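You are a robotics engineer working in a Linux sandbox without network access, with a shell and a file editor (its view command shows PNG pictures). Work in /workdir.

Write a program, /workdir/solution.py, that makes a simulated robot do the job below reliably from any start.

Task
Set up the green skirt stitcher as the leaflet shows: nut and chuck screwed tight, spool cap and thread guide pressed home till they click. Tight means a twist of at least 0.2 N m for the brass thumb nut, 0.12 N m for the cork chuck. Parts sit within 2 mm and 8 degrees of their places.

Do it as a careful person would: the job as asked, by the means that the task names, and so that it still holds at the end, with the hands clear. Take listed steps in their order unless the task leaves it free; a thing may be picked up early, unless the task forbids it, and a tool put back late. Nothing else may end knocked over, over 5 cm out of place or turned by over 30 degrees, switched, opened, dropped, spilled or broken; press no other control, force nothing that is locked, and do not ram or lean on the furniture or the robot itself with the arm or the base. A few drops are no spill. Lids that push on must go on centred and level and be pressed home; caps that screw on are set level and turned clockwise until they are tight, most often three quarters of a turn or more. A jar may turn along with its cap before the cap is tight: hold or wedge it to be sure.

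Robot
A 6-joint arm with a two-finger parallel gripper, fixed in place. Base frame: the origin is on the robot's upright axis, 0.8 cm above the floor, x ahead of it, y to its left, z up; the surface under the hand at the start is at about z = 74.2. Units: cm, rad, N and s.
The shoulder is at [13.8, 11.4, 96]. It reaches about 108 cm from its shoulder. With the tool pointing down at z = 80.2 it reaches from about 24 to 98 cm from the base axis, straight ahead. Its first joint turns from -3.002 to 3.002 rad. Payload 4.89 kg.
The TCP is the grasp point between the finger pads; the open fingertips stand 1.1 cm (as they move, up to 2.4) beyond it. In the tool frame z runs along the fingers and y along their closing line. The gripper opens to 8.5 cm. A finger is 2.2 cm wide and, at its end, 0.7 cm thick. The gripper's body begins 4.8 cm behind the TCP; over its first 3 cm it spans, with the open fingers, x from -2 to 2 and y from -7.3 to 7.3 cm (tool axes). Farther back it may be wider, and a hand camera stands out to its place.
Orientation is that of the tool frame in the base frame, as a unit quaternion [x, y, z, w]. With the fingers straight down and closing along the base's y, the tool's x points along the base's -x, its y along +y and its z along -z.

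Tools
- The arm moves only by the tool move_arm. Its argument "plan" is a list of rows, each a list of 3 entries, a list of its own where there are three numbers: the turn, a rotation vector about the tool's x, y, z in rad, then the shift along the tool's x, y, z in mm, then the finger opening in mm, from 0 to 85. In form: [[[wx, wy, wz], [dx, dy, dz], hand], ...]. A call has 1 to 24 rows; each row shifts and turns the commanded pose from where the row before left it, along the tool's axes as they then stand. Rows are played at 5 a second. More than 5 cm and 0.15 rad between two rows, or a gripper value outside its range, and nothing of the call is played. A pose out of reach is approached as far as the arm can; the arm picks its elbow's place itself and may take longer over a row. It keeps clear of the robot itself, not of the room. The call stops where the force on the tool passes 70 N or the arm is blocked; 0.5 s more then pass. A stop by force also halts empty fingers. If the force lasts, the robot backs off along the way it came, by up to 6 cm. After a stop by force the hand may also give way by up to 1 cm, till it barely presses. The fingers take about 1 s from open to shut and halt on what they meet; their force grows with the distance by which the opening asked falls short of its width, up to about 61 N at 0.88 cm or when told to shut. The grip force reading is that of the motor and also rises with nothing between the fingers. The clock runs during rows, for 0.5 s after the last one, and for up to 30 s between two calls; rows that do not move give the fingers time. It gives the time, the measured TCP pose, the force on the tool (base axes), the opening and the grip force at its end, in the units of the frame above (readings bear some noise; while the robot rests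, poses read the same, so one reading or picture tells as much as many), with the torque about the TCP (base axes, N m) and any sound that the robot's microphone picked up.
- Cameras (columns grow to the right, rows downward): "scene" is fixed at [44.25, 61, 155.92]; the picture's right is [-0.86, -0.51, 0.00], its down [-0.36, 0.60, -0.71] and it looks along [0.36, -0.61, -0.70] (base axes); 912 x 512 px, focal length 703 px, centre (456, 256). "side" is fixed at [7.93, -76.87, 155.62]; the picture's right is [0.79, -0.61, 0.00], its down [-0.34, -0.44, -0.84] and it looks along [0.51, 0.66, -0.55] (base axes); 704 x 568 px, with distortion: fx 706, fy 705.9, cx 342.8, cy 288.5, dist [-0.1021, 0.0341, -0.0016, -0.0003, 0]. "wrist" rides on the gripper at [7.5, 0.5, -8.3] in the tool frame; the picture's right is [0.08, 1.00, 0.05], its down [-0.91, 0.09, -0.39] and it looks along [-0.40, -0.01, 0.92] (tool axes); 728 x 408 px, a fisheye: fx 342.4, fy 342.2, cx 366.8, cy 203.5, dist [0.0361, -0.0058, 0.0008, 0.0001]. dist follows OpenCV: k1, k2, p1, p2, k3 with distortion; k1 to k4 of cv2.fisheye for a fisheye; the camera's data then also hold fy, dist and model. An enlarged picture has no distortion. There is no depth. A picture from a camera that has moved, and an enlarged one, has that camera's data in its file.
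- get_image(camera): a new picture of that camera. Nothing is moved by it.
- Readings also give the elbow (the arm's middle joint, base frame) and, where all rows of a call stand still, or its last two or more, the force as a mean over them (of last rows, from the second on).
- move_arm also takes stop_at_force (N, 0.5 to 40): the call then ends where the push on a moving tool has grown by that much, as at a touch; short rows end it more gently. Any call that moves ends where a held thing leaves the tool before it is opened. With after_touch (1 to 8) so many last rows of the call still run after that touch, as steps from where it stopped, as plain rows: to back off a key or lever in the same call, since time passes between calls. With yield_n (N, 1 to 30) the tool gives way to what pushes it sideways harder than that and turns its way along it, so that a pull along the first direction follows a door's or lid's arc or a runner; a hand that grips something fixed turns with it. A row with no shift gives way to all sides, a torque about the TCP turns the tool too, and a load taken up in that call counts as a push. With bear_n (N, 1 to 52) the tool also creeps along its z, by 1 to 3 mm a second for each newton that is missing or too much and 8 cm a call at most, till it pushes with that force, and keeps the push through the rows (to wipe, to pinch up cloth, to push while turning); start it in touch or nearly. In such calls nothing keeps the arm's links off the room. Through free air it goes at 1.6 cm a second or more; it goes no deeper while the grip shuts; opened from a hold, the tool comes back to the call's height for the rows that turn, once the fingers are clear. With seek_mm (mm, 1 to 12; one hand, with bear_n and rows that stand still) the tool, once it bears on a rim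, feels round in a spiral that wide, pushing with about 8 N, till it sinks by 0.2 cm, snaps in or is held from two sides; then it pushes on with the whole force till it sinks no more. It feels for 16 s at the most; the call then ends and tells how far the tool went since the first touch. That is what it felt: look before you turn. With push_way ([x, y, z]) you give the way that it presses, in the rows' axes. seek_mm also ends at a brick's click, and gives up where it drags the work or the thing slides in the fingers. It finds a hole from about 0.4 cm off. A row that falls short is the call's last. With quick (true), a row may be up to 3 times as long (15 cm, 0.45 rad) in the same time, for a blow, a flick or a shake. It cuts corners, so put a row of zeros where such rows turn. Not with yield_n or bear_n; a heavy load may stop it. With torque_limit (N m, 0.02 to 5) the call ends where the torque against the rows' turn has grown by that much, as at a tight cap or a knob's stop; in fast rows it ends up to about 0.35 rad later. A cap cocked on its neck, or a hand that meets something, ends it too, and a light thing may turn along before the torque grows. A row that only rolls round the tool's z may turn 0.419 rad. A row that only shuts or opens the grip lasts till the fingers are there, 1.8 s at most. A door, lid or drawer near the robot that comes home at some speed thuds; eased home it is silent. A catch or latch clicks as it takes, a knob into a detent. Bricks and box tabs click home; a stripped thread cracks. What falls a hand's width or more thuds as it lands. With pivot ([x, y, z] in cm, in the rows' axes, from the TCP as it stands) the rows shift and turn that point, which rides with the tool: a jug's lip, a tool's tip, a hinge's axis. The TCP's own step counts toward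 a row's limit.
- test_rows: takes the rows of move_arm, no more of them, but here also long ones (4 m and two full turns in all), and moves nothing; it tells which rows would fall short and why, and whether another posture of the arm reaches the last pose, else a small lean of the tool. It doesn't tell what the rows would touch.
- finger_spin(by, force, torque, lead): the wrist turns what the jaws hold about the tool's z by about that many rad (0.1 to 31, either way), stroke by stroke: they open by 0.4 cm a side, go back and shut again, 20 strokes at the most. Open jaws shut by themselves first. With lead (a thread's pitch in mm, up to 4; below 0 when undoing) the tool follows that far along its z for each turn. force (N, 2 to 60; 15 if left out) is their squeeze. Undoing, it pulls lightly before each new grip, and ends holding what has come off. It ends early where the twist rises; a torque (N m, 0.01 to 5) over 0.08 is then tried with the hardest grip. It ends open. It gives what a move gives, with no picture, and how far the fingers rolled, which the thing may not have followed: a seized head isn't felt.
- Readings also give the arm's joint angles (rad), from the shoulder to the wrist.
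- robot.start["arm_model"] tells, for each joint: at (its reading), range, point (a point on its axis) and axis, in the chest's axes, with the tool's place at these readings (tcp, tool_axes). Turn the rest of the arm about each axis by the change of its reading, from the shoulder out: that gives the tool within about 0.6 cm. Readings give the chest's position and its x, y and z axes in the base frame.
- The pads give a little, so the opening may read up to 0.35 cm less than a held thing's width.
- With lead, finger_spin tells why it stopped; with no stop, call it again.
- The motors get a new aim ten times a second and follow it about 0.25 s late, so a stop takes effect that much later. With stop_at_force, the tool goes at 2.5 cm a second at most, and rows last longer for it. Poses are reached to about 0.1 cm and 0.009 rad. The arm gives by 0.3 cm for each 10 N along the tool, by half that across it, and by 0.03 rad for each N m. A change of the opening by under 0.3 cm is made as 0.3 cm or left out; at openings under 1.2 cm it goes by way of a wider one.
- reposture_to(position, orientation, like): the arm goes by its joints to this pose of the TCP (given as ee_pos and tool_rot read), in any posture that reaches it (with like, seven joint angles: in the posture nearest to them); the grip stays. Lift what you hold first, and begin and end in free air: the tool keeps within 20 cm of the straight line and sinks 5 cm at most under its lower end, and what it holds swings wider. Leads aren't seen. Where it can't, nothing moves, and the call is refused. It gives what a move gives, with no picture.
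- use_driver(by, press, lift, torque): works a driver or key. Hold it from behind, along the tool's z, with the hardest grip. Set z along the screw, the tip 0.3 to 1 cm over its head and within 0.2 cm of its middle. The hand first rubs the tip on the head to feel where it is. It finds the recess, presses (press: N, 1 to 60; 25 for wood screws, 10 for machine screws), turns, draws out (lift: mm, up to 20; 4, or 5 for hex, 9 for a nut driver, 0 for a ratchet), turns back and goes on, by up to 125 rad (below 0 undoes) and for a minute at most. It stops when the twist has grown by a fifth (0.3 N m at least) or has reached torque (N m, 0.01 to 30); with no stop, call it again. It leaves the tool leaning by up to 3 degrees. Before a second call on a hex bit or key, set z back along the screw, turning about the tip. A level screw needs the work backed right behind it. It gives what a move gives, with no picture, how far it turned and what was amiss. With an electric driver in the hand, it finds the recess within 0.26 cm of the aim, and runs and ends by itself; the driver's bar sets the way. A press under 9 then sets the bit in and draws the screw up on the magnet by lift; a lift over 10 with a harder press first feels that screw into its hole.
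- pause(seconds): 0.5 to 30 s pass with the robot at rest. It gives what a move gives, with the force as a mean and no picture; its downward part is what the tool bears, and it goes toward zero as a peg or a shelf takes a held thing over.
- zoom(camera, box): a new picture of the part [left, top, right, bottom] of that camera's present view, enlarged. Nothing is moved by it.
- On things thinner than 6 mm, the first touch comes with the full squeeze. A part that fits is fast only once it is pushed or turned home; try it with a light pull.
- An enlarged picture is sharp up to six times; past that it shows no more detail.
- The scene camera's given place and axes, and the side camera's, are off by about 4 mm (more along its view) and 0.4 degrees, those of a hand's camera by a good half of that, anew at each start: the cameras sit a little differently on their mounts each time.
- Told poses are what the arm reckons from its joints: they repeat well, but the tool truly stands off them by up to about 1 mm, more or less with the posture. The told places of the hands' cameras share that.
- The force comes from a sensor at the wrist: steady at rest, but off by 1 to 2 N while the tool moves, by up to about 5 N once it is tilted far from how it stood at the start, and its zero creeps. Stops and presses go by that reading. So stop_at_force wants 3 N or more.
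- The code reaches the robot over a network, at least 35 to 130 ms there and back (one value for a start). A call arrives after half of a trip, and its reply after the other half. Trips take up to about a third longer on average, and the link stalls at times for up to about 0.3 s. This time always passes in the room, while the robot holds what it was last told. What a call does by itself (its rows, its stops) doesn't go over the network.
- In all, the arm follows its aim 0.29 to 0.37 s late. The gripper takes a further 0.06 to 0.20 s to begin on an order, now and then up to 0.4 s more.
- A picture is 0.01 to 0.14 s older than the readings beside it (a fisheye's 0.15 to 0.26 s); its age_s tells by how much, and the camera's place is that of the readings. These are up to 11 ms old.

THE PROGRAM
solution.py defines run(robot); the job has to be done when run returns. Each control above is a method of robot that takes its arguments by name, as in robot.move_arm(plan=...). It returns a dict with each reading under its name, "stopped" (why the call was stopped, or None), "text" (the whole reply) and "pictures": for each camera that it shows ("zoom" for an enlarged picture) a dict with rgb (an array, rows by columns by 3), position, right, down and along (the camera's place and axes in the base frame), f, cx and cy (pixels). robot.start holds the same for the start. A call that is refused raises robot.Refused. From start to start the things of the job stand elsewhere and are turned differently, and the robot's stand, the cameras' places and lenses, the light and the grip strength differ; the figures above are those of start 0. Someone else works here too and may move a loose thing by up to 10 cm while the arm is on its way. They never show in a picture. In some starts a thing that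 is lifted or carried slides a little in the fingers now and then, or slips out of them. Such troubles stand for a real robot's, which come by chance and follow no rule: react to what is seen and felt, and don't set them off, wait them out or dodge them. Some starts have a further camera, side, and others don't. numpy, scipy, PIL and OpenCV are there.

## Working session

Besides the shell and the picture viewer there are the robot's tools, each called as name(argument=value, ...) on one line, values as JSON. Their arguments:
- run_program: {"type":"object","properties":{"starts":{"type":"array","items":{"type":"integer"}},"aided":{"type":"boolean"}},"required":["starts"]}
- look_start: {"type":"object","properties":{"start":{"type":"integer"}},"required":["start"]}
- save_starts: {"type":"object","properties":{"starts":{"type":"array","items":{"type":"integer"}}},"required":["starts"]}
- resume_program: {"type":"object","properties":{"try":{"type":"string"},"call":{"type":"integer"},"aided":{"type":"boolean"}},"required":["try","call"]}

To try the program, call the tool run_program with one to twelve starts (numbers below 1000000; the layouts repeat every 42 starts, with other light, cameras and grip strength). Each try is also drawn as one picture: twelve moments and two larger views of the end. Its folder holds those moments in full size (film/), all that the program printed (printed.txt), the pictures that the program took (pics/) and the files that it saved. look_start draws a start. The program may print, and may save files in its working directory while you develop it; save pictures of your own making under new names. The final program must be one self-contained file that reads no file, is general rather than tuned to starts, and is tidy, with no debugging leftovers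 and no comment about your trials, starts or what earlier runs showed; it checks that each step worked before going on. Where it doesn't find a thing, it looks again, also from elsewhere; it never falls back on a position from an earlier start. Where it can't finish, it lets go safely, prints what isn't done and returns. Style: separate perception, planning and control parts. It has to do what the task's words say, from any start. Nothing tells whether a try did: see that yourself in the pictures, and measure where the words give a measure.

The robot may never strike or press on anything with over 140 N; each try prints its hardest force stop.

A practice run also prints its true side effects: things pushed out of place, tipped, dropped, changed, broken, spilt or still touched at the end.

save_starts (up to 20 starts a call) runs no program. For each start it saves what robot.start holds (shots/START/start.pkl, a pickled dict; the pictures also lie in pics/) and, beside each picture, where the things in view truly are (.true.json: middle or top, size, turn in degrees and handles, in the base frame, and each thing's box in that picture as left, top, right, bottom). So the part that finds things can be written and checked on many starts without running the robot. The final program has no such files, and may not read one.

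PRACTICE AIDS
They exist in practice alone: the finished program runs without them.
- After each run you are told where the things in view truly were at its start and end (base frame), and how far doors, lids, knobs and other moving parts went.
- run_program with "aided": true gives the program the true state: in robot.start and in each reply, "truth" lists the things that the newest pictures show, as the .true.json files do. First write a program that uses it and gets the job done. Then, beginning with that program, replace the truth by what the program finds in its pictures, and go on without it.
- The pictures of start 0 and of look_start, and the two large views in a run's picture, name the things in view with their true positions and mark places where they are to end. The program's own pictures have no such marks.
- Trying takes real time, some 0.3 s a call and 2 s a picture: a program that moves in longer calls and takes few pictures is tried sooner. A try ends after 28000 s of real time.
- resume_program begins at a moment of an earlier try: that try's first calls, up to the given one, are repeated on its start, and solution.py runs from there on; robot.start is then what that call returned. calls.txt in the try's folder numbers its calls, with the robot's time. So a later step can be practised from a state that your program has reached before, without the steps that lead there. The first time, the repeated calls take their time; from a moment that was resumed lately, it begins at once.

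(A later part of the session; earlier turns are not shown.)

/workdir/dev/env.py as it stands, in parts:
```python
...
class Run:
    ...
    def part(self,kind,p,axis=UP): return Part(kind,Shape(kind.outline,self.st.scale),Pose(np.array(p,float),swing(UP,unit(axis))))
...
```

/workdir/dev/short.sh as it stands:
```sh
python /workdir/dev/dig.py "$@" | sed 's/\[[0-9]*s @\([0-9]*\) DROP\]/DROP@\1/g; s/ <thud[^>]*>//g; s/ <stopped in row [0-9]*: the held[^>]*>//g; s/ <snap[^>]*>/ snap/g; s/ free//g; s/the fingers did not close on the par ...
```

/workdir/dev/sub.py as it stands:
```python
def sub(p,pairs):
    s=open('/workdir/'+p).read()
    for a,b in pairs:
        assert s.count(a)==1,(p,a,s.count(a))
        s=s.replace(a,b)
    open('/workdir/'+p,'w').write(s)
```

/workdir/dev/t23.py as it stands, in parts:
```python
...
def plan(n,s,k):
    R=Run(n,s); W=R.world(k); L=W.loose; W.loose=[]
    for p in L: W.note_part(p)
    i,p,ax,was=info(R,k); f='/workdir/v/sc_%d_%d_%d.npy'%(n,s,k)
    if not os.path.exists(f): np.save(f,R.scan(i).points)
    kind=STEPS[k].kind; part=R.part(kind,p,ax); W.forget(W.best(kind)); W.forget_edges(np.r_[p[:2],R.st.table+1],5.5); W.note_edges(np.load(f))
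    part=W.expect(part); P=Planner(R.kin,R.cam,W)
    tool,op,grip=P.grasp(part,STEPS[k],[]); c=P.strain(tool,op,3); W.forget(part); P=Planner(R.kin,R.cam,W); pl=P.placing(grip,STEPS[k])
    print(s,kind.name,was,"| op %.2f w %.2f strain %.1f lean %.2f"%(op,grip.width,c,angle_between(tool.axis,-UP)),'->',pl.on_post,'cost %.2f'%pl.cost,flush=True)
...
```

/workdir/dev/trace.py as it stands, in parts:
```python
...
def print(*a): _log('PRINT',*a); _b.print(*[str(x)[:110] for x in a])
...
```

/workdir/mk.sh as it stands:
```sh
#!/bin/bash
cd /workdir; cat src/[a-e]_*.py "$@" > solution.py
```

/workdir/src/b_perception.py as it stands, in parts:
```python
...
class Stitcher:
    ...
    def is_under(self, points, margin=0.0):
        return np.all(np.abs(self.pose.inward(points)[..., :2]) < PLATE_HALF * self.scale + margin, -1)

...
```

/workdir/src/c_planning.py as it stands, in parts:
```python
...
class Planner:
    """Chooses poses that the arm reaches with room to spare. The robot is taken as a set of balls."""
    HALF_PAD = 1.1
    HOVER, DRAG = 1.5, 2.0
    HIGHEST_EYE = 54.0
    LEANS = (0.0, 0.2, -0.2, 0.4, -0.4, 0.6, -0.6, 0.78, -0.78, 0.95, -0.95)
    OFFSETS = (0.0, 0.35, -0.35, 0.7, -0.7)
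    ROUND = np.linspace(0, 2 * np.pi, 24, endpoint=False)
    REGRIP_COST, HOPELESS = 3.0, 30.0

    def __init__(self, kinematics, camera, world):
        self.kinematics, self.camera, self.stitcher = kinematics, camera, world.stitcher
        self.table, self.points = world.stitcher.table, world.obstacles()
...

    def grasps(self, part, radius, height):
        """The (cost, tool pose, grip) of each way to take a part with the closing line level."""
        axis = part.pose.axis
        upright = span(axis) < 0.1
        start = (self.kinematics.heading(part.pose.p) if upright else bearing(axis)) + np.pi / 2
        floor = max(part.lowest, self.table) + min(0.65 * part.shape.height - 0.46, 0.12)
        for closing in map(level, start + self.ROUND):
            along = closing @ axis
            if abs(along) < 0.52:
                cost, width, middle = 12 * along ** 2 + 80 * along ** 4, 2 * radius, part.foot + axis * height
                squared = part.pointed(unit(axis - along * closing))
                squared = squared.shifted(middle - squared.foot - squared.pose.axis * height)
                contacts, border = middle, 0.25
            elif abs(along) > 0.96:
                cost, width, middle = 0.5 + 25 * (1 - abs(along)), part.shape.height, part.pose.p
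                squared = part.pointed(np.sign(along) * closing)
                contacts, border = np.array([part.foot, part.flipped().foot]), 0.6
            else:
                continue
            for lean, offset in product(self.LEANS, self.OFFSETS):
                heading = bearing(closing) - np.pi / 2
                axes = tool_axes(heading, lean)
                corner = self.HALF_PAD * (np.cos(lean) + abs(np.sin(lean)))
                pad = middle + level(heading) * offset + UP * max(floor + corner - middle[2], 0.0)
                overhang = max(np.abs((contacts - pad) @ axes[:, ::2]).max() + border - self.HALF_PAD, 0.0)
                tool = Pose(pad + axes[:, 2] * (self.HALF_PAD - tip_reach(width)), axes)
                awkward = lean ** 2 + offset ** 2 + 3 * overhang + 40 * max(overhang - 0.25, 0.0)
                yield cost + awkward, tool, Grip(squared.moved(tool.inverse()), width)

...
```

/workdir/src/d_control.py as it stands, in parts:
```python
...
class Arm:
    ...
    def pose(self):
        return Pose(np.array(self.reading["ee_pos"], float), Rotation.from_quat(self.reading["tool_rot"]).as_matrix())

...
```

run_program(starts=[1331,1602,1897,2192,2487,2782,3077,3372,3667,3962,4257,4552])

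```text
start 1331: the program ran to its end; ended at 1318 s after 621 calls; force stops 0; side effects: none; picture: runs/035_start1331/film.png
truly, at the start (base frame, cm): spool seat middle [53.1, 26.6, 76.4], turned -70.0 degrees; thread spool middle [77.7, 61.6, 78.7], turned -167.0 degrees; brass pillar middle [76.5, 41.5, 77.4], turned 7.0 degrees; tension disc middle [65.1, 15.9, 77.9], turned 99.0 degrees; tension disc middle [65.4, 9.1, 77.9], turned -79.0 degrees; tension buffer middle [43.4, 19.5, 76.5], turned -53.0 degrees; bronze ring middle [41.6, 47.8, 76.3], turned 138.0 degrees; hand wheel middle [69.0, 57.4, 77.4], turned -48.0 degrees; spool cap middle [58.0, 38.8, 76.6], turned -134.0 degrees; brass thumb nut middle [81.4, 43.0, 76.6], turned -56.0 degrees; thread guide middle [62.3, 23.1, 76.7], turned -159.0 degrees; cork chuck middle [79.0, 36.0, 77.3], turned -21.0 degrees
truly, at the end (base frame, cm): spool seat middle [66.7, 47.6, 78.1], turned -46.0 degrees; thread spool middle [66.7, 47.6, 81.5], turned -77.0 degrees; brass pillar middle [68.1, 40.6, 79.1], turned 6.0 degrees; tension disc middle [68.1, 40.5, 81.3], turned 116.0 degrees; tension disc middle [68.1, 40.6, 80.9], turned -50.0 degrees; tension buffer middle [68.1, 40.6, 82.2], turned -39.0 degrees; bronze ring middle [70.7, 26.9, 78.0], turned 127.0 degrees; hand wheel middle [70.7, 26.8, 80.0], turned -63.0 degrees; spool cap middle [66.7, 47.7, 85.3], turned -134.0 degrees; brass thumb nut middle [68.1, 40.6, 83.6], turned -34.0 degrees; thread guide middle [71.0, 34.9, 80.8], turned 180.0 degrees; cork chuck middle [70.7, 26.8, 83.1], turned 105.0 degrees; parts board middle [73.2, 12.8, 77.2], turned -87.0 degrees; leaflet middle [101.1, 42.6, 89.1], turned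 -79.0 degrees; yellow disc middle [60.8, -0.1, 77.8], turned 83.0 degrees; steel washer middle [68.0, -1.1, 77.8], turned 83.0 degrees
thread spool: a move ended early (stopped in row 12: the held thing left the tool; the commanded pose is now t
The stitcher is set up.

start 1602: the program ran to its end; ended at 1186 s after 566 calls; force stops 0; side effects: none; picture: runs/035_start1602/film.png
truly, at the start (base frame, cm): spool seat middle [45.9, 37.3, 74.5], turned -4.0 degrees; thread spool middle [75.3, 41.5, 76.6], turned -39.0 degrees; brass pillar middle [69.2, 34.0, 75.4], turned -19.0 degrees; tension disc middle [51.6, 15.8, 75.9], turned -70.0 degrees; tension disc middle [52.6, 9.9, 75.9], turned 92.0 degrees; tension buffer middle [65.2, 3.8, 74.6], turned 176.0 degrees; bronze ring middle [53.9, 65.0, 74.4], turned 119.0 degrees; hand wheel middle [69.6, 56.3, 75.4], turned 164.0 degrees; spool cap middle [73.9, 75.2, 74.7], turned 172.0 degrees; brass thumb nut middle [76.9, 6.6, 74.7], turned -95.0 degrees; thread guide middle [81.0, 22.0, 74.7], turned -65.0 degrees; cork chuck middle [44.7, 57.4, 75.3], turned -163.0 degrees; parts board middle [59.0, 14.0, 75.2], turned -80.0 degrees; yellow disc middle [46.4, -5.2, 76.1], turned 92.0 degrees
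truly, at the end (base frame, cm): spool seat middle [59.6, 47.8, 76.0], turned -2.0 degrees; thread spool middle [59.7, 47.8, 79.0], turned -24.0 degrees; brass pillar middle [60.8, 41.6, 76.9], turned -6.0 degrees; tension disc middle [60.8, 41.6, 78.5], turned -52.0 degrees; tension disc middle [60.8, 41.6, 78.8], turned 121.0 degrees; tension buffer middle [60.8, 41.6, 79.6], turned -143.0 degrees; bronze ring middle [63.1, 29.5, 75.9], turned 111.0 degrees; hand wheel middle [63.1, 29.5, 77.6], turned 149.0 degrees; spool cap middle [59.7, 47.8, 82.3], turned 161.0 degrees; brass thumb nut middle [60.8, 41.6, 80.8], turned 178.0 degrees; thread guide middle [63.4, 36.6, 78.4], turned -1.0 degrees; cork chuck middle [63.1, 29.5, 80.3], turned 163.0 degrees; parts board middle [59.0, 14.0, 75.2], turned -80.0 degrees; leaflet middle [92.8, 46.2, 87.3], turned -78.0 degrees; orange wheel middle [49.6, 73.8, 75.8], turned -71.0 degrees
The stitcher is set up.

start 1897: the program ran to its end; ended at 1068 s after 543 calls; force stops 0; side effects: none; picture: runs/035_start1897/film.png
truly, at the start (base frame, cm): spool seat middle [81.2, 61.7, 75.9], turned 52.0 degrees; thread spool middle [62.3, 42.0, 78.1], turned -100.0 degrees; brass pillar middle [70.0, 21.9, 76.9], turned 107.0 degrees; tension disc middle [72.7, 14.3, 77.4], turned 106.0 degrees; tension disc middle [74.6, 8.4, 77.4], turned -58.0 degrees; tension buffer middle [83.9, 12.3, 76.8], turned -137.0 degrees; bronze ring middle [85.0, 43.3, 75.8], turned -97.0 degrees; hand wheel middle [72.4, 69.9, 76.9], turned 119.0 degrees; spool cap middle [51.8, 44.8, 76.2], turned 50.0 degrees; brass thumb nut middle [90.5, 26.5, 76.2], turned 68.0 degrees; thread guide middle [67.9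, 30.8, 76.2], turned 0.0 degrees; cork chuck middle [64.4, 61.8, 76.8], turned 169.0 degrees
truly, at the end (base frame, cm): spool seat middle [74.1, 47.8, 77.5], turned 94.0 degrees; thread spool middle [74.1, 47.8, 80.7], turned -101.0 degrees; brass pillar middle [75.4, 41.3, 78.5], turned 125.0 degrees; tension disc middle [75.4, 41.3, 80.5], turned 125.0 degrees; tension disc middle [75.5, 41.2, 80.1], turned -26.0 degrees; tension buffer middle [75.4, 41.3, 81.3], turned -128.0 degrees; bronze ring middle [78.0, 28.6, 77.4], turned -104.0 degrees; hand wheel middle [78.1, 28.7, 79.3], turned 94.0 degrees; spool cap middle [74.1, 47.8, 84.1], turned 50.0 degrees; brass thumb nut middle [75.4, 41.3, 82.6], turned -162.0 degrees; thread guide middle [78.2, 36.1, 80.1], turned -73.0 degrees; cork chuck middle [78.0, 28.6, 82.1], turned 132.0 degrees; parts board middle [80.6, 13.6, 76.7], turned -72.0 degrees; leaflet middle [105.6, 49.3, 87.8], turned -76.0 degrees; red disc middle [80.3, 0.7, 77.3], turned 105.0 degrees; steel washer middle [73.7, -1.1, 77.3], turned 105.0 degrees
The stitcher is set up.

start 2192: the program ran to its end; ended at 1201 s after 575 calls; force stops 0; side effects: none; picture: runs/035_start2192/film.png
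truly, at the start (base frame, cm): spool seat middle [65.6, 58.6, 76.0], turned 79.0 degrees; thread spool middle [56.2, 47.5, 78.3], turned -93.0 degrees; brass pillar middle [79.3, 43.0, 77.0], turned -11.0 degrees; tension disc middle [65.3, 15.5, 77.5], turned -108.0 degrees; tension disc middle [64.8, 8.8, 77.5], turned -79.0 degrees; tension buffer middle [59.8, 33.1, 76.1], turned 179.0 degrees; bronze ring middle [85.7, 45.2, 75.9], turned -89.0 degrees; hand wheel middle [53.5, 57.4, 77.0], turned 115.0 degrees; spool cap middle [73.3, 61.2, 76.2], turned 147.0 degrees; brass thumb nut middle [74.9, 14.9, 77.1], turned 76.0 degrees; thread guide middle [65.4, 3.3, 76.6], turned -138.0 degrees; cork chuck middle [91.9, 59.1, 76.9], turned -51.0 degrees; yellow disc middle [52.1, -1.0, 77.3], turned 71.0 degrees; steel washer middle [58.7, -3.2, 77.3], turned 71.0 degrees; peg board middle [59.3, -3.4, 76.6], turned -109.0 degrees; red disc middle [65.3, -5.5, 77.3], turned 71.0 degrees
truly, at the end (base frame, cm): spool seat middle [71.9, 48.6, 77.6], turned 80.0 degrees; thread spool middle [71.9, 48.7, 81.0], turned -93.0 degrees; brass pillar middle [72.2, 41.6, 78.7], turned -9.0 degrees; tension disc middle [72.3, 41.6, 80.9], turned -92.0 degrees; tension disc middle [72.3, 41.6, 80.5], turned -4.0 degrees; tension buffer middle [72.3, 41.6, 81.7], turned -169.0 degrees; bronze ring middle [73.1, 27.9, 77.5], turned -64.0 degrees; hand wheel middle [73.0, 27.9, 79.5], turned 85.0 degrees; spool cap middle [71.9, 48.7, 84.7], turned 147.0 degrees; brass thumb nut middle [72.3, 41.6, 83.1], turned -156.0 degrees; thread guide middle [74.4, 35.7, 80.4], turned -85.0 degrees; cork chuck middle [73.1, 27.9, 82.5], turned 100.0 degrees; leaflet middle [100.9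, 34.6, 87.8], turned -84.0 degrees; parts board middle [72.9, 11.6, 76.8], turned -94.0 degrees
brass pillar: it is no longer in its place
spool seat: it slipped from the fingers
thread guide: a move ended early (stopped in row 4: the held thing left the tool; the commanded pose is now th
The stitcher is set up.

start 2487: the program ran to its end; ended at 1174 s after 562 calls; force stops 0; side effects: none; picture: runs/035_start2487/film.png
truly, at the start (base frame, cm): spool seat middle [34.5, 46.2, 75.9], turned -162.0 degrees; thread spool middle [68.3, 46.5, 78.3], turned 118.0 degrees; brass pillar middle [42.8, 28.2, 77.0], turned 140.0 degrees; tension disc middle [56.7, 21.9, 77.5], turned -76.0 degrees; tension disc middle [58.0, 15.2, 77.5], turned 90.0 degrees; tension buffer middle [77.8, 43.7, 76.0], turned 164.0 degrees; bronze ring middle [32.5, 54.7, 75.8], turned -153.0 degrees; hand wheel middle [63.2, 70.3, 77.0], turned 139.0 degrees; spool cap middle [77.0, 51.2, 76.2], turned -75.0 degrees; brass thumb nut middle [48.2, 27.1, 76.2], turned 57.0 degrees; thread guide middle [76.6, 12.9, 76.2], turned 136.0 degrees; cork chuck middle [64.9, 56.8, 76.8], turned -66.0 degrees; steel washer middle [58.2, 2.4, 77.4], turned 108.0 degrees; red disc middle [65.3, 4.7, 77.4], turned 108.0 degrees; peg board middle [58.7, 2.6, 76.6], turned -72.0 degrees; yellow disc middle [51.0, 0.1, 77.4], turned 108.0 degrees
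truly, at the end (base frame, cm): spool seat middle [56.4, 54.5, 77.6], turned -167.0 degrees; thread spool middle [56.4, 54.6, 81.1], turned 134.0 degrees; brass pillar middle [58.0, 47.5, 78.7], turned 147.0 degrees; tension disc middle [58.0, 47.5, 80.9], turned -53.0 degrees; tension disc middle [58.1, 47.5, 80.5], turned 120.0 degrees; tension buffer middle [58.1, 47.5, 81.8], turned 169.0 degrees; bronze ring middle [61.3, 33.9, 77.5], turned 163.0 degrees; hand wheel middle [61.4, 33.9, 79.5], turned 114.0 degrees; spool cap middle [56.4, 54.5, 84.8], turned -67.0 degrees; brass thumb nut middle [58.1, 47.5, 83.2], turned 139.0 degrees; thread guide middle [61.2, 41.9, 80.4], turned 15.0 degrees; cork chuck middle [61.3, 33.9, 82.6], turned 91.0 degrees; parts board middle [65.2, 20.0, 76.7], turned -80.0 degrees; leaflet middle [92.8, 47.3, 88.0], turned -75.0 degrees
bronze ring: it is no longer in its place
The stitcher is set up.

start 2782: the program ran to its end; ended at 1061 s after 556 calls; force stops 0; side effects: none; picture: runs/035_start2782/film.png
truly, at the start (base frame, cm): spool seat middle [66.3, 31.6, 75.3], turned -129.0 degrees; thread spool middle [54.6, 66.2, 77.4], turned -65.0 degrees; brass pillar middle [88.3, 23.7, 76.3], turned -167.0 degrees; tension disc middle [64.6, 8.8, 76.7], turned -58.0 degrees; tension disc middle [66.2, 3.0, 76.7], turned 98.0 degrees; tension buffer middle [71.7, 10.7, 76.2], turned 129.0 degrees; bronze ring middle [88.1, 29.4, 75.2], turned -33.0 degrees; hand wheel middle [50.9, 52.9, 76.3], turned -12.0 degrees; spool cap middle [91.2, 34.3, 75.6], turned 75.0 degrees; brass thumb nut middle [70.7, 3.8, 76.3], turned -101.0 degrees; thread guide middle [81.1, 18.5, 75.6], turned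 -100.0 degrees; cork chuck middle [71.7, 64.3, 76.1], turned 1.0 degrees; rubber foot middle [53.5, -13.6, 76.1], turned 148.0 degrees; feather holder middle [59.8, -29.9, 76.1], turned -73.0 degrees; yellow disc middle [64.2, -7.6, 76.7], turned 74.0 degrees; pink plume middle [66.3, -37.5, 81.2], turned -81.0 degrees
truly, at the end (base frame, cm): spool seat middle [73.0, 43.7, 76.8], turned -100.0 degrees; thread spool middle [73.0, 43.8, 79.9], turned -79.0 degrees; brass pillar middle [73.9, 37.5, 77.8], turned -159.0 degrees; tension disc middle [73.9, 37.4, 79.7], turned -33.0 degrees; tension disc middle [73.9, 37.5, 79.4], turned 119.0 degrees; tension buffer middle [73.9, 37.4, 80.5], turned 146.0 degrees; bronze ring middle [75.7, 25.2, 76.7], turned -36.0 degrees; hand wheel middle [75.7, 25.1, 78.5], turned -39.0 degrees; spool cap middle [73.0, 43.8, 83.2], turned 93.0 degrees; brass thumb nut middle [73.9, 37.4, 81.8], turned 116.0 degrees; thread guide middle [76.2, 32.3, 79.3], turned -56.0 degrees; cork chuck middle [75.7, 25.2, 81.3], turned 138.0 degrees; parts board middle [72.2, 7.8, 76.0], turned -74.0 degrees; leaflet middle [107.0, 38.4, 88.7], turned -82.0 degrees
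The stitcher is set up.

start 3077: the program ran to its end; ended at 1147 s after 539 calls; force stops 0; side effects: none; picture: runs/035_start3077/film.png
truly, at the start (base frame, cm): spool seat middle [88.3, 41.1, 74.6], turned -69.0 degrees; thread spool middle [60.8, 32.2, 76.9], turned -130.0 degrees; brass pillar middle [72.9, -3.1, 76.5], turned -55.0 degrees; tension disc middle [66.4, 7.7, 76.2], turned -122.0 degrees; tension disc middle [64.6, 1.3, 76.2], turned 79.0 degrees; tension buffer middle [47.5, 7.1, 74.7], turned -81.0 degrees; bronze ring middle [64.7, 23.5, 74.5], turned 28.0 degrees; hand wheel middle [86.2, 32.5, 75.7], turned -27.0 degrees; spool cap middle [74.6, 50.4, 74.9], turned 117.0 degrees; brass thumb nut middle [82.6, -11.1, 74.9], turned -15.0 degrees; thread guide middle [87.9, 4.7, 74.9], turned -18.0 degrees; cork chuck middle [51.8, 26.8, 75.5], turned 11.0 degrees
truly, at the end (base frame, cm): spool seat middle [76.2, 38.7, 76.3], turned -74.0 degrees; thread spool middle [76.1, 38.7, 79.6], turned -130.0 degrees; brass pillar middle [75.3, 31.8, 77.3], turned -28.0 degrees; tension disc middle [75.3, 31.8, 79.1], turned -99.0 degrees; tension disc middle [75.4, 31.7, 79.5], turned 101.0 degrees; tension buffer middle [75.4, 31.7, 80.3], turned -54.0 degrees; bronze ring middle [73.9, 18.3, 76.2], turned 100.0 degrees; hand wheel middle [73.8, 18.3, 78.1], turned -35.0 degrees; spool cap middle [76.2, 38.7, 83.3], turned 110.0 degrees; brass thumb nut middle [75.4, 31.7, 81.7], turned 16.0 degrees; thread guide middle [76.4, 25.6, 79.0], turned -151.0 degrees; cork chuck middle [73.8, 18.3, 81.1], turned 14.0 degrees; leaflet middle [104.7, 22.9, 87.4], turned -101.0 degrees; parts board middle [72.9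, 2.3, 75.4], turned -106.0 degrees
The stitcher is set up.

start 3372: the program ran to its end; ended at 1161 s after 569 calls; force stops 0; side effects: none; picture: runs/035_start3372/film.png
truly, at the start (base frame, cm): spool seat middle [69.6, 55.6, 76.2], turned -12.0 degrees; thread spool middle [65.6, 66.6, 78.3], turned 33.0 degrees; brass pillar middle [89.6, 27.1, 77.1], turned 150.0 degrees; tension disc middle [66.9, 21.1, 77.6], turned 120.0 degrees; tension disc middle [69.8, 15.8, 77.6], turned 117.0 degrees; tension buffer middle [56.6, 32.0, 76.3], turned 21.0 degrees; bronze ring middle [44.8, 52.4, 76.1], turned -51.0 degrees; hand wheel middle [77.2, 42.6, 77.1], turned 50.0 degrees; spool cap middle [78.2, 71.0, 76.4], turned 17.0 degrees; brass thumb nut middle [48.3, 14.4, 76.4], turned -39.0 degrees; thread guide middle [58.7, 15.9, 76.5], turned -127.0 degrees; cork chuck middle [50.0, 38.8, 77.0], turned -100.0 degrees
truly, at the end (base frame, cm): spool seat middle [62.7, 52.0, 77.7], turned 4.0 degrees; thread spool middle [62.7, 51.9, 80.7], turned 25.0 degrees; brass pillar middle [64.2, 45.8, 78.6], turned 162.0 degrees; tension disc middle [64.2, 45.8, 80.6], turned 134.0 degrees; tension disc middle [64.2, 45.8, 80.2], turned 146.0 degrees; tension buffer middle [64.2, 45.8, 81.3], turned 36.0 degrees; bronze ring middle [67.1, 33.8, 77.6], turned -75.0 degrees; hand wheel middle [67.1, 33.8, 79.3], turned 49.0 degrees; spool cap middle [62.7, 51.9, 84.0], turned 10.0 degrees; brass thumb nut middle [64.2, 45.8, 82.6], turned 51.0 degrees; thread guide middle [67.0, 40.9, 80.1], turned -150.0 degrees; cork chuck middle [67.1, 33.8, 82.1], turned -93.0 degrees; parts board middle [74.5, 21.8, 76.9], turned -61.0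 degrees; leaflet middle [97.1, 49.9, 89.5], turned -76.0 degrees; steel washer middle [64.6, 4.0, 77.7], turned 93.0 degrees; red disc middle [72.0, 4.4, 77.7], turned 93.0 degrees
The stitcher is set up.

start 3667: the program ran to its end; ended at 1144 s after 590 calls; force stops 0; side effects: none; picture: runs/035_start3667/film.png
truly, at the start (base frame, cm): spool seat middle [35.2, 48.0, 75.2], turned 94.0 degrees; thread spool middle [47.5, 79.7, 77.4], turned 30.0 degrees; brass pillar middle [63.3, 47.7, 76.2], turned 140.0 degrees; tension disc middle [76.5, 49.8, 76.7], turned 5.0 degrees; tension disc middle [82.8, 50.3, 76.7], turned -9.0 degrees; tension buffer middle [52.3, 76.4, 75.3], turned 47.0 degrees; bronze ring middle [22.1, 84.4, 75.1], turned -79.0 degrees; hand wheel middle [35.5, 83.7, 76.2], turned -63.0 degrees; spool cap middle [24.2, 55.3, 75.4], turned 30.0 degrees; brass thumb nut middle [44.0, 52.4, 75.4], turned 62.0 degrees; thread guide middle [81.6, 73.0, 75.5], turned 109.0 degrees; cork chuck middle [40.1, 68.7, 76.0], turned -99.0 degrees; orange wheel middle [18.5, 65.8, 76.5], turned -32.0 degrees; guard thumb nut middle [2.4, 70.9, 86.2], turned -12.0 degrees
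truly, at the end (base frame, cm): spool seat middle [45.9, 65.2, 76.8], turned 92.0 degrees; thread spool middle [46.0, 65.1, 80.0], turned 31.0 degrees; brass pillar middle [52.6, 63.8, 77.8], turned 154.0 degrees; tension disc middle [52.5, 63.8, 79.4], turned 21.0 degrees; tension disc middle [52.5, 63.8, 79.8], turned -52.0 degrees; tension buffer middle [52.5, 63.8, 80.6], turned 26.0 degrees; bronze ring middle [65.3, 61.0, 76.7], turned -108.0 degrees; hand wheel middle [65.4, 61.1, 78.6], turned -93.0 degrees; spool cap middle [45.9, 65.2, 83.5], turned 23.0 degrees; brass thumb nut middle [52.5, 63.8, 82.0], turned -157.0 degrees; thread guide middle [58.5, 64.2, 79.4], turned -45.0 degrees; cork chuck middle [65.3, 61.1, 81.4], turned 103.0 degrees; parts board middle [79.0, 57.6, 75.9], turned 5.0 degrees; leaflet middle [62.3, 95.2, 88.9], turned -13.0 degrees; orange wheel middle [18.5, 65.8, 76.5], turned -32.0 degrees
tension disc: the fingers did not close on the part
The stitcher is set up.

start 3962: the program ran to its end; ended at 1223 s after 568 calls; force stops 0; side effects: none; picture: runs/035_start3962/film.png
truly, at the start (base frame, cm): spool seat middle [74.7, 57.4, 75.8], turned -147.0 degrees; thread spool middle [63.7, 46.8, 78.1], turned 96.0 degrees; brass pillar middle [72.6, -5.4, 76.8], turned 55.0 degrees; tension disc middle [58.0, 4.2, 77.4], turned -87.0 degrees; tension disc middle [59.1, -2.1, 77.4], turned -67.0 degrees; tension buffer middle [80.5, 32.3, 75.9], turned 147.0 degrees; bronze ring middle [80.6, 38.3, 75.7], turned 74.0 degrees; hand wheel middle [74.8, 45.6, 76.8], turned 12.0 degrees; spool cap middle [47.9, 46.5, 76.1], turned 45.0 degrees; brass thumb nut middle [82.9, 11.1, 76.1], turned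 128.0 degrees; thread guide middle [87.1, 21.2, 76.1], turned -76.0 degrees; cork chuck middle [87.9, 49.7, 76.7], turned 37.0 degrees; steel washer middle [52.7, -15.5, 77.2], turned 82.0 degrees; red disc middle [59.7, -16.5, 77.3], turned 82.0 degrees; yellow disc middle [45.6, -14.5, 77.3], turned 82.0 degrees; peg board middle [53.2, -15.6, 76.5], turned -98.0 degrees
truly, at the end (base frame, cm): spool seat middle [68.9, 37.3, 77.5], turned -153.0 degrees; thread spool middle [68.9, 37.3, 80.7], turned 84.0 degrees; brass pillar middle [68.3, 30.4, 78.5], turned 88.0 degrees; tension disc middle [68.4, 30.4, 80.2], turned -62.0 degrees; tension disc middle [68.4, 30.4, 80.6], turned -36.0 degrees; tension buffer middle [68.4, 30.4, 81.4], turned 126.0 degrees; bronze ring middle [67.3, 17.2, 77.4], turned 57.0 degrees; hand wheel middle [67.3, 17.2, 79.3], turned -11.0 degrees; spool cap middle [68.9, 37.3, 84.3], turned 24.0 degrees; brass thumb nut middle [68.4, 30.4, 82.7], turned 101.0 degrees; thread guide middle [69.6, 24.5, 80.1], turned -151.0 degrees; cork chuck middle [67.3, 17.2, 82.2], turned 1.0 degrees; parts board middle [66.0, 2.4, 76.6], turned -80.0 degrees; leaflet middle [100.8, 23.7, 89.3], turned -95.0 degrees
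The stitcher is set up.

start 4257: the program ran to its end; ended at 1200 s after 547 calls; force stops 0; side effects: none; picture: runs/035_start4257/film.png
truly, at the start (base frame, cm): spool seat middle [81.8, 5.3, 74.6], turned -33.0 degrees; thread spool middle [63.9, 30.6, 77.0], turned -53.0 degrees; brass pillar middle [53.4, 9.4, 75.7], turned 35.0 degrees; tension disc middle [60.0, -10.7, 76.2], turned -95.0 degrees; tension disc middle [60.4, -17.4, 76.2], turned -93.0 degrees; tension buffer middle [86.0, -12.7, 74.7], turned 84.0 degrees; bronze ring middle [54.9, 15.1, 74.5], turned 1.0 degrees; hand wheel middle [78.0, 31.7, 75.7], turned -49.0 degrees; spool cap middle [81.1, 11.7, 74.9], turned 2.0 degrees; brass thumb nut middle [90.2, -1.7, 74.9], turned 116.0 degrees; thread guide middle [64.6, -12.5, 75.8], turned -125.0 degrees; cork chuck middle [61.0, 3.1, 75.5], turned -118.0 degrees
truly, at the end (base frame, cm): spool seat middle [74.7, 22.9, 76.3], turned -31.0 degrees; thread spool middle [74.7, 22.9, 79.7], turned -61.0 degrees; brass pillar middle [73.3, 15.9, 77.4], turned 53.0 degrees; tension disc middle [73.3, 15.9, 79.6], turned -65.0 degrees; tension disc middle [73.3, 15.9, 79.1], turned -63.0 degrees; tension buffer middle [73.3, 15.9, 80.4], turned 107.0 degrees; bronze ring middle [70.5, 2.4, 76.2], turned 25.0 degrees; hand wheel middle [70.6, 2.3, 78.2], turned -79.0 degrees; spool cap middle [74.7, 22.9, 83.4], turned 17.0 degrees; brass thumb nut middle [73.3, 15.9, 81.8], turned 135.0 degrees; thread guide middle [73.8, 9.6, 79.0], turned -165.0 degrees; cork chuck middle [70.6, 2.3, 81.3], turned 62.0 degrees; parts board middle [68.1, -13.5, 75.4], turned -86.0 degrees; leaflet middle [104.7, 5.4,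 87.2], turned -101.0 degrees
The stitcher is set up.

start 4552: the program ran to its end; ended at 1296 s after 635 calls; force stops 0; side effects: none; picture: runs/035_start4552/film.png
truly, at the start (base frame, cm): spool seat middle [82.3, 3.8, 75.5], turned -92.0 degrees; thread spool middle [87.4, 12.7, 77.9], turned 95.0 degrees; brass pillar middle [87.0, -17.6, 76.6], turned 47.0 degrees; tension disc middle [63.2, -5.4, 77.1], turned 82.0 degrees; tension disc middle [62.0, -12.1, 77.1], turned 69.0 degrees; tension buffer middle [87.6, -12.6, 75.6], turned -26.0 degrees; bronze ring middle [88.4, 26.4, 75.4], turned 129.0 degrees; hand wheel middle [72.9, 39.8, 76.6], turned 82.0 degrees; spool cap middle [84.2, 34.9, 75.8], turned 156.0 degrees; brass thumb nut middle [89.4, 2.3, 75.8], turned -172.0 degrees; thread guide middle [89.3, -6.2, 75.8], turned 27.0 degrees; cork chuck middle [59.3, 6.0, 76.4], turned -50.0 degrees; yellow disc middle [46.5, -21.7, 77.0], turned 59.0 degrees; steel washer middle [52.8, -25.4, 76.9], turned 59.0 degrees; peg board middle [53.3, -25.7, 76.2], turned -121.0 degrees; red disc middle [59.1, -29.2, 77.0], turned 59.0 degrees
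truly, at the end (base frame, cm): spool seat middle [75.8, 24.0, 77.2], turned -70.0 degrees; thread spool middle [75.9, 23.9, 80.6], turned 112.0 degrees; brass pillar middle [74.6, 16.9, 78.2], turned -9.0 degrees; tension disc middle [74.7, 16.9, 80.0], turned 102.0 degrees; tension disc middle [74.6, 16.9, 80.4], turned 100.0 degrees; tension buffer middle [74.6, 16.9, 81.3], turned -1.0 degrees; bronze ring middle [72.3, 3.3, 77.1], turned 129.0 degrees; hand wheel middle [72.3, 3.3, 79.1], turned 126.0 degrees; spool cap middle [75.8, 23.9, 84.3], turned 71.0 degrees; brass thumb nut middle [74.6, 16.9, 82.7], turned -68.0 degrees; thread guide middle [75.4, 10.6, 79.9], turned 154.0 degrees; cork chuck middle [72.3, 3.2, 82.1], turned 27.0 degrees; parts board middle [70.4, -10.1, 76.3], turned -100.0 degrees; leaflet middle [106.3, 7.2, 87.9], turned -100.0 degrees; orange wheel middle [76.6, 51.1, 76.8], turned -155.0 degrees
hand wheel: a move ended early (stopped in row 3: the held thing left the tool; the commanded pose is now the 
spool cap: a move ended early (stopped in row 3: the held thing left the tool; the commanded pose is now the m
The stitcher is set up.
```

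```bash
cd /workdir && export OMP_NUM_THREADS=1; ls runs/035_start3667 | tr '\n' ' '; echo; python dev/dig.py 35 | grep "##\|\[.*:\|free\|SEEK\|NONE" | grep -v "is set up" | sed -e 's/<stopped[^>]*>//g; s/a move ended early[^]]*/SLIP/g; s/<snap[^>]*>/snap/g' | cut -c1-300; for s in runs/035_*; do grep -E "< twist [0-9]" $s/log.txt | awk '{printf "%s ",$NF}'; echo -n "| "; done; echo; grep -B9 "did not close" runs/035_start3667/log.txt | cut -c1-190
```

```text
calls.txt film film.png hand.pkl log.txt pics printed.txt solution.py world00.pkl world01.pkl world02.pkl world03.pkl world04.pkl world05.pkl world06.pkl world07.pkl world08.pkl world09.pkl world10.pkl world11.pkl 
## 035_start1331
   1207s spool: loc0.63 G(lean0.2 w4.03) again0.58 T(c0.14 lean0.2) <thud  stopped in row 12: the held thing left the tool; the c F[ 0.1  1.3 -0.5]> [1232s @78 thread spool: SLIP] free loc0.56 G(lean0.8 w4.03) again0.53 T(c1.02 lean0.8) hand0.81 post0.73 loc0.73
## 035_start1602
   1193s buffer: loc0.78 G(lean0.0 w1.68) again0.59 T(c0.08 lean0.0) hand0.35@98 SEEK  hand0.55 post0.71 loc0.71
   1605s cap: loc0.76 G(lean0.6 w2.61) again0.68 T(c0.62 lean0.6) hand0.69 SEEK  hand0.68 post0.75 loc0.75 snap post0.76
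## 035_start1897
## 035_start2192
   580s pillar: loc0.67 G(lean0.0 w1.66) again:NONE@54 [606s @54 brass pillar: it is no longer in its place] free loc0.71 G(lean0.2 w1.66) again0.71 T(c0.14 lean0.2) hand0.67 post0.71 loc0.71
   674s seat: loc0.73 G(lean0.0 w4.58) again0.72 T(c0.50 lean0.0) hand0.75 [774s @65 spool seat: it slipped from the fingers] free post0.64 loc0.64
   1103s guide: loc0.70 G(lean0.8 w1.87) again0.73 T(c0.51 lean0.5)  [1150s @94 thread guide: SLIP] free loc0.71 G(lean0.0 w1.87) again0.67 T(c0.08 lean0.0) hand0.69 post0.78 loc0.78 snap post0.79
## 035_start2487
   600s ring: loc0.75 G(lean0.0 w3.19) again:NONE@48 [640s @48 bronze ring: it is no longer in its place] free loc0.73 G(lean0.0 w3.19) again0.75 T(c0.32 lean0.0) hand0.81 post0.64 loc0.64
## 035_start2782
   1105s buffer: loc0.63 G(lean0.0 w1.69) again0.50 T(c0.09 lean0.0) hand0.30@99 SEEK  hand0.45 post0.63 loc0.63
## 035_start3077
   1639s cap: loc0.85 G(lean0.0 w2.88) again0.85 T(c0.08 lean0.0) hand0.78 SEEK  hand0.76 post0.83 loc0.83 snap post0.80
## 035_start3372
## 035_start3667
   958s disc: loc0.70 G(lean0.2 w2.77) again0.69 [984s @84 tension disc: the fingers did not close on the part] free loc0.68 G(lean0.2 w2.77) again0.68 T(c0.14 lean0.2) hand0.75 post0.71 loc0.71
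   1034s guide: loc0.72 G(lean0.8 w1.39) again0.58 free loc0.65 G(lean0.8 w1.78) again0.68 T(c0.87 lean0.7) hand0.88 post0.66 loc0.66 snap post0.80
## 035_start3962
   1021s guide: loc0.59 G(lean0.4 w1.81) again0.62 free loc0.50 G(lean0.6 w1.81) again0.58 T(c1.30 lean0.9) hand0.65 post0.67 loc0.67 snap post0.76
## 035_start4257
## 035_start4552
   798s wheel: loc0.63 G(lean0.0 w2.92) again0.61 T(c0.08 lean0.0)  [957s @66 hand wheel: SLIP] free loc0.62 G(lean0.0 w2.92) again0.56 T(c0.08 lean0.0) hand0.61 post0.57 loc0.57
   1829s cap: loc0.77 G(lean0.0 w2.95) again0.76 T(c0.08 lean0.0)  [1846s @127 spool cap: SLIP] free loc0.75 G(lean0.6 w2.95) again0.73 free  loc0.81 G(lean0.0 w2.95) again0.72 T(c0.08 lean0.0) hand0.77 post0.84 loc0.84 snap post0.83
0.56 0.45 | 0.67 0.58 | 0.42 0.56 | 0.72 0.50 | 0.55 0.50 | 0.47 0.52 | 0.45 0.53 | 0.43 0.40 | 1.07 0.51 | 0.46 0.53 | 0.80 0.53 | 0.43 0.53 | 
 979   . move 1  t 548.3 [82.58, 50.12, 80.55] F [0.5, -1.1, 1.1] Tz 0.03 w 3.84 0.0 j6 -0.002   
 981   . pic 84
 981   = seen_again  -> <disc [82.82 50.26 76.85] ax[0. 0. 1.] m0.69>
 982   . move 3 {'stop_at_force': 6.0} t 551.1 [82.6, 50.13, 79.94] F [0.6, -1.3, 1.4] Tz 0.04 w 3.84 0.0 j6 -0.002   
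 982   > lower 0.98
 983    . move 5 {'stop_at_force': 6.0} t 552.8 [82.6, 50.12, 78.98] F [0.4, -1.4, 1.6] Tz 0.03 w 3.84 0.0 j6 -0.002   
 983   < lower 0.00
 983   > close_on 2.77
 984    . move 2  t 554.3 [82.65, 50.1, 79.31] F [-0.1, -2.0, 6.0] Tz 0.01 w 2.21 3.6 j6 -0.002   
 984   PRINT tension disc: the fingers did not close on the part
```

```bash
cd /workdir/dev && export OMP_NUM_THREADS=1 && python - <<'E'
from sub import sub
sub('src/c_planning.py',[('''        floor = max(part.lowest, self.table) + min(0.65 * part.shape.height - 0.46, 0.12)
''','''        floor = self.floor(part)
'''),('''    def grasps(self, part, radius, height):
''','''    def floor(self, part):
        """How low the fingertips go beside a part: lower for a thin one, and for one that is raised on a peg."""
        floor = max(part.lowest, self.table) + min(0.65 * part.shape.height - 0.46, 0.12)
        if self.stitcher.is_under(part.pose.p, 0.5):
            return floor
        return min(floor, max(self.table + self.OVER_BOARD * self.stitcher.scale, floor - 0.35))

    def grasps(self, part, radius, height):
'''),('''    HOVER, DRAG = 1.5, 2.0
''','''    HOVER, DRAG, OVER_BOARD = 1.5, 2.0, 1.4
''')])
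E
sed -i 's/tool,op,grip=P.grasp(part,STEPS\[k\],\[\])/pk=P.picking(part,STEPS[k],[]); tool,op,grip=pk.tool,pk.opening,pk.grip; print("floor %.2f low %.2f"%(P.floor(part)-R.st.table,part.lowest-R.st.table),grip.part.pose.p,end=" ")/' t23.py
python - <<'E'
from t23 import *
for s,k in ((3667,6),(1602,4),(2487,6)): plan(35,s,k)
E
cd ..; ./mk.sh dev/trace.py; python -c "print([42*(131+11*i)+l for i,l in enumerate(range(17,29))])"
```

```text
floor 1.39 low 1.78 [0.14 0.   1.94] 3667 tension disc was op3.87 w2.77 stops0 left0.00 | op 3.87 w 2.77 strain 0.0 lean 0.20 -> True cost 0.14
floor 1.29 low 1.51 [0.   0.   1.95] 1602 tension disc was op3.71 w2.61 stops0 left0.00 | op 3.71 w 2.61 strain 0.0 lean 0.00 -> True cost 0.08
floor 1.49 low 1.91 [0.   0.   1.69] 2487 tension disc was op4.07 w2.97 stops0 left0.00 | op 4.07 w 2.97 strain 0.0 lean 0.00 -> True cost 0.08
[5519, 5982, 6445, 6908, 7371, 7834, 8297, 8760, 9223, 9686, 10149, 10612]
```

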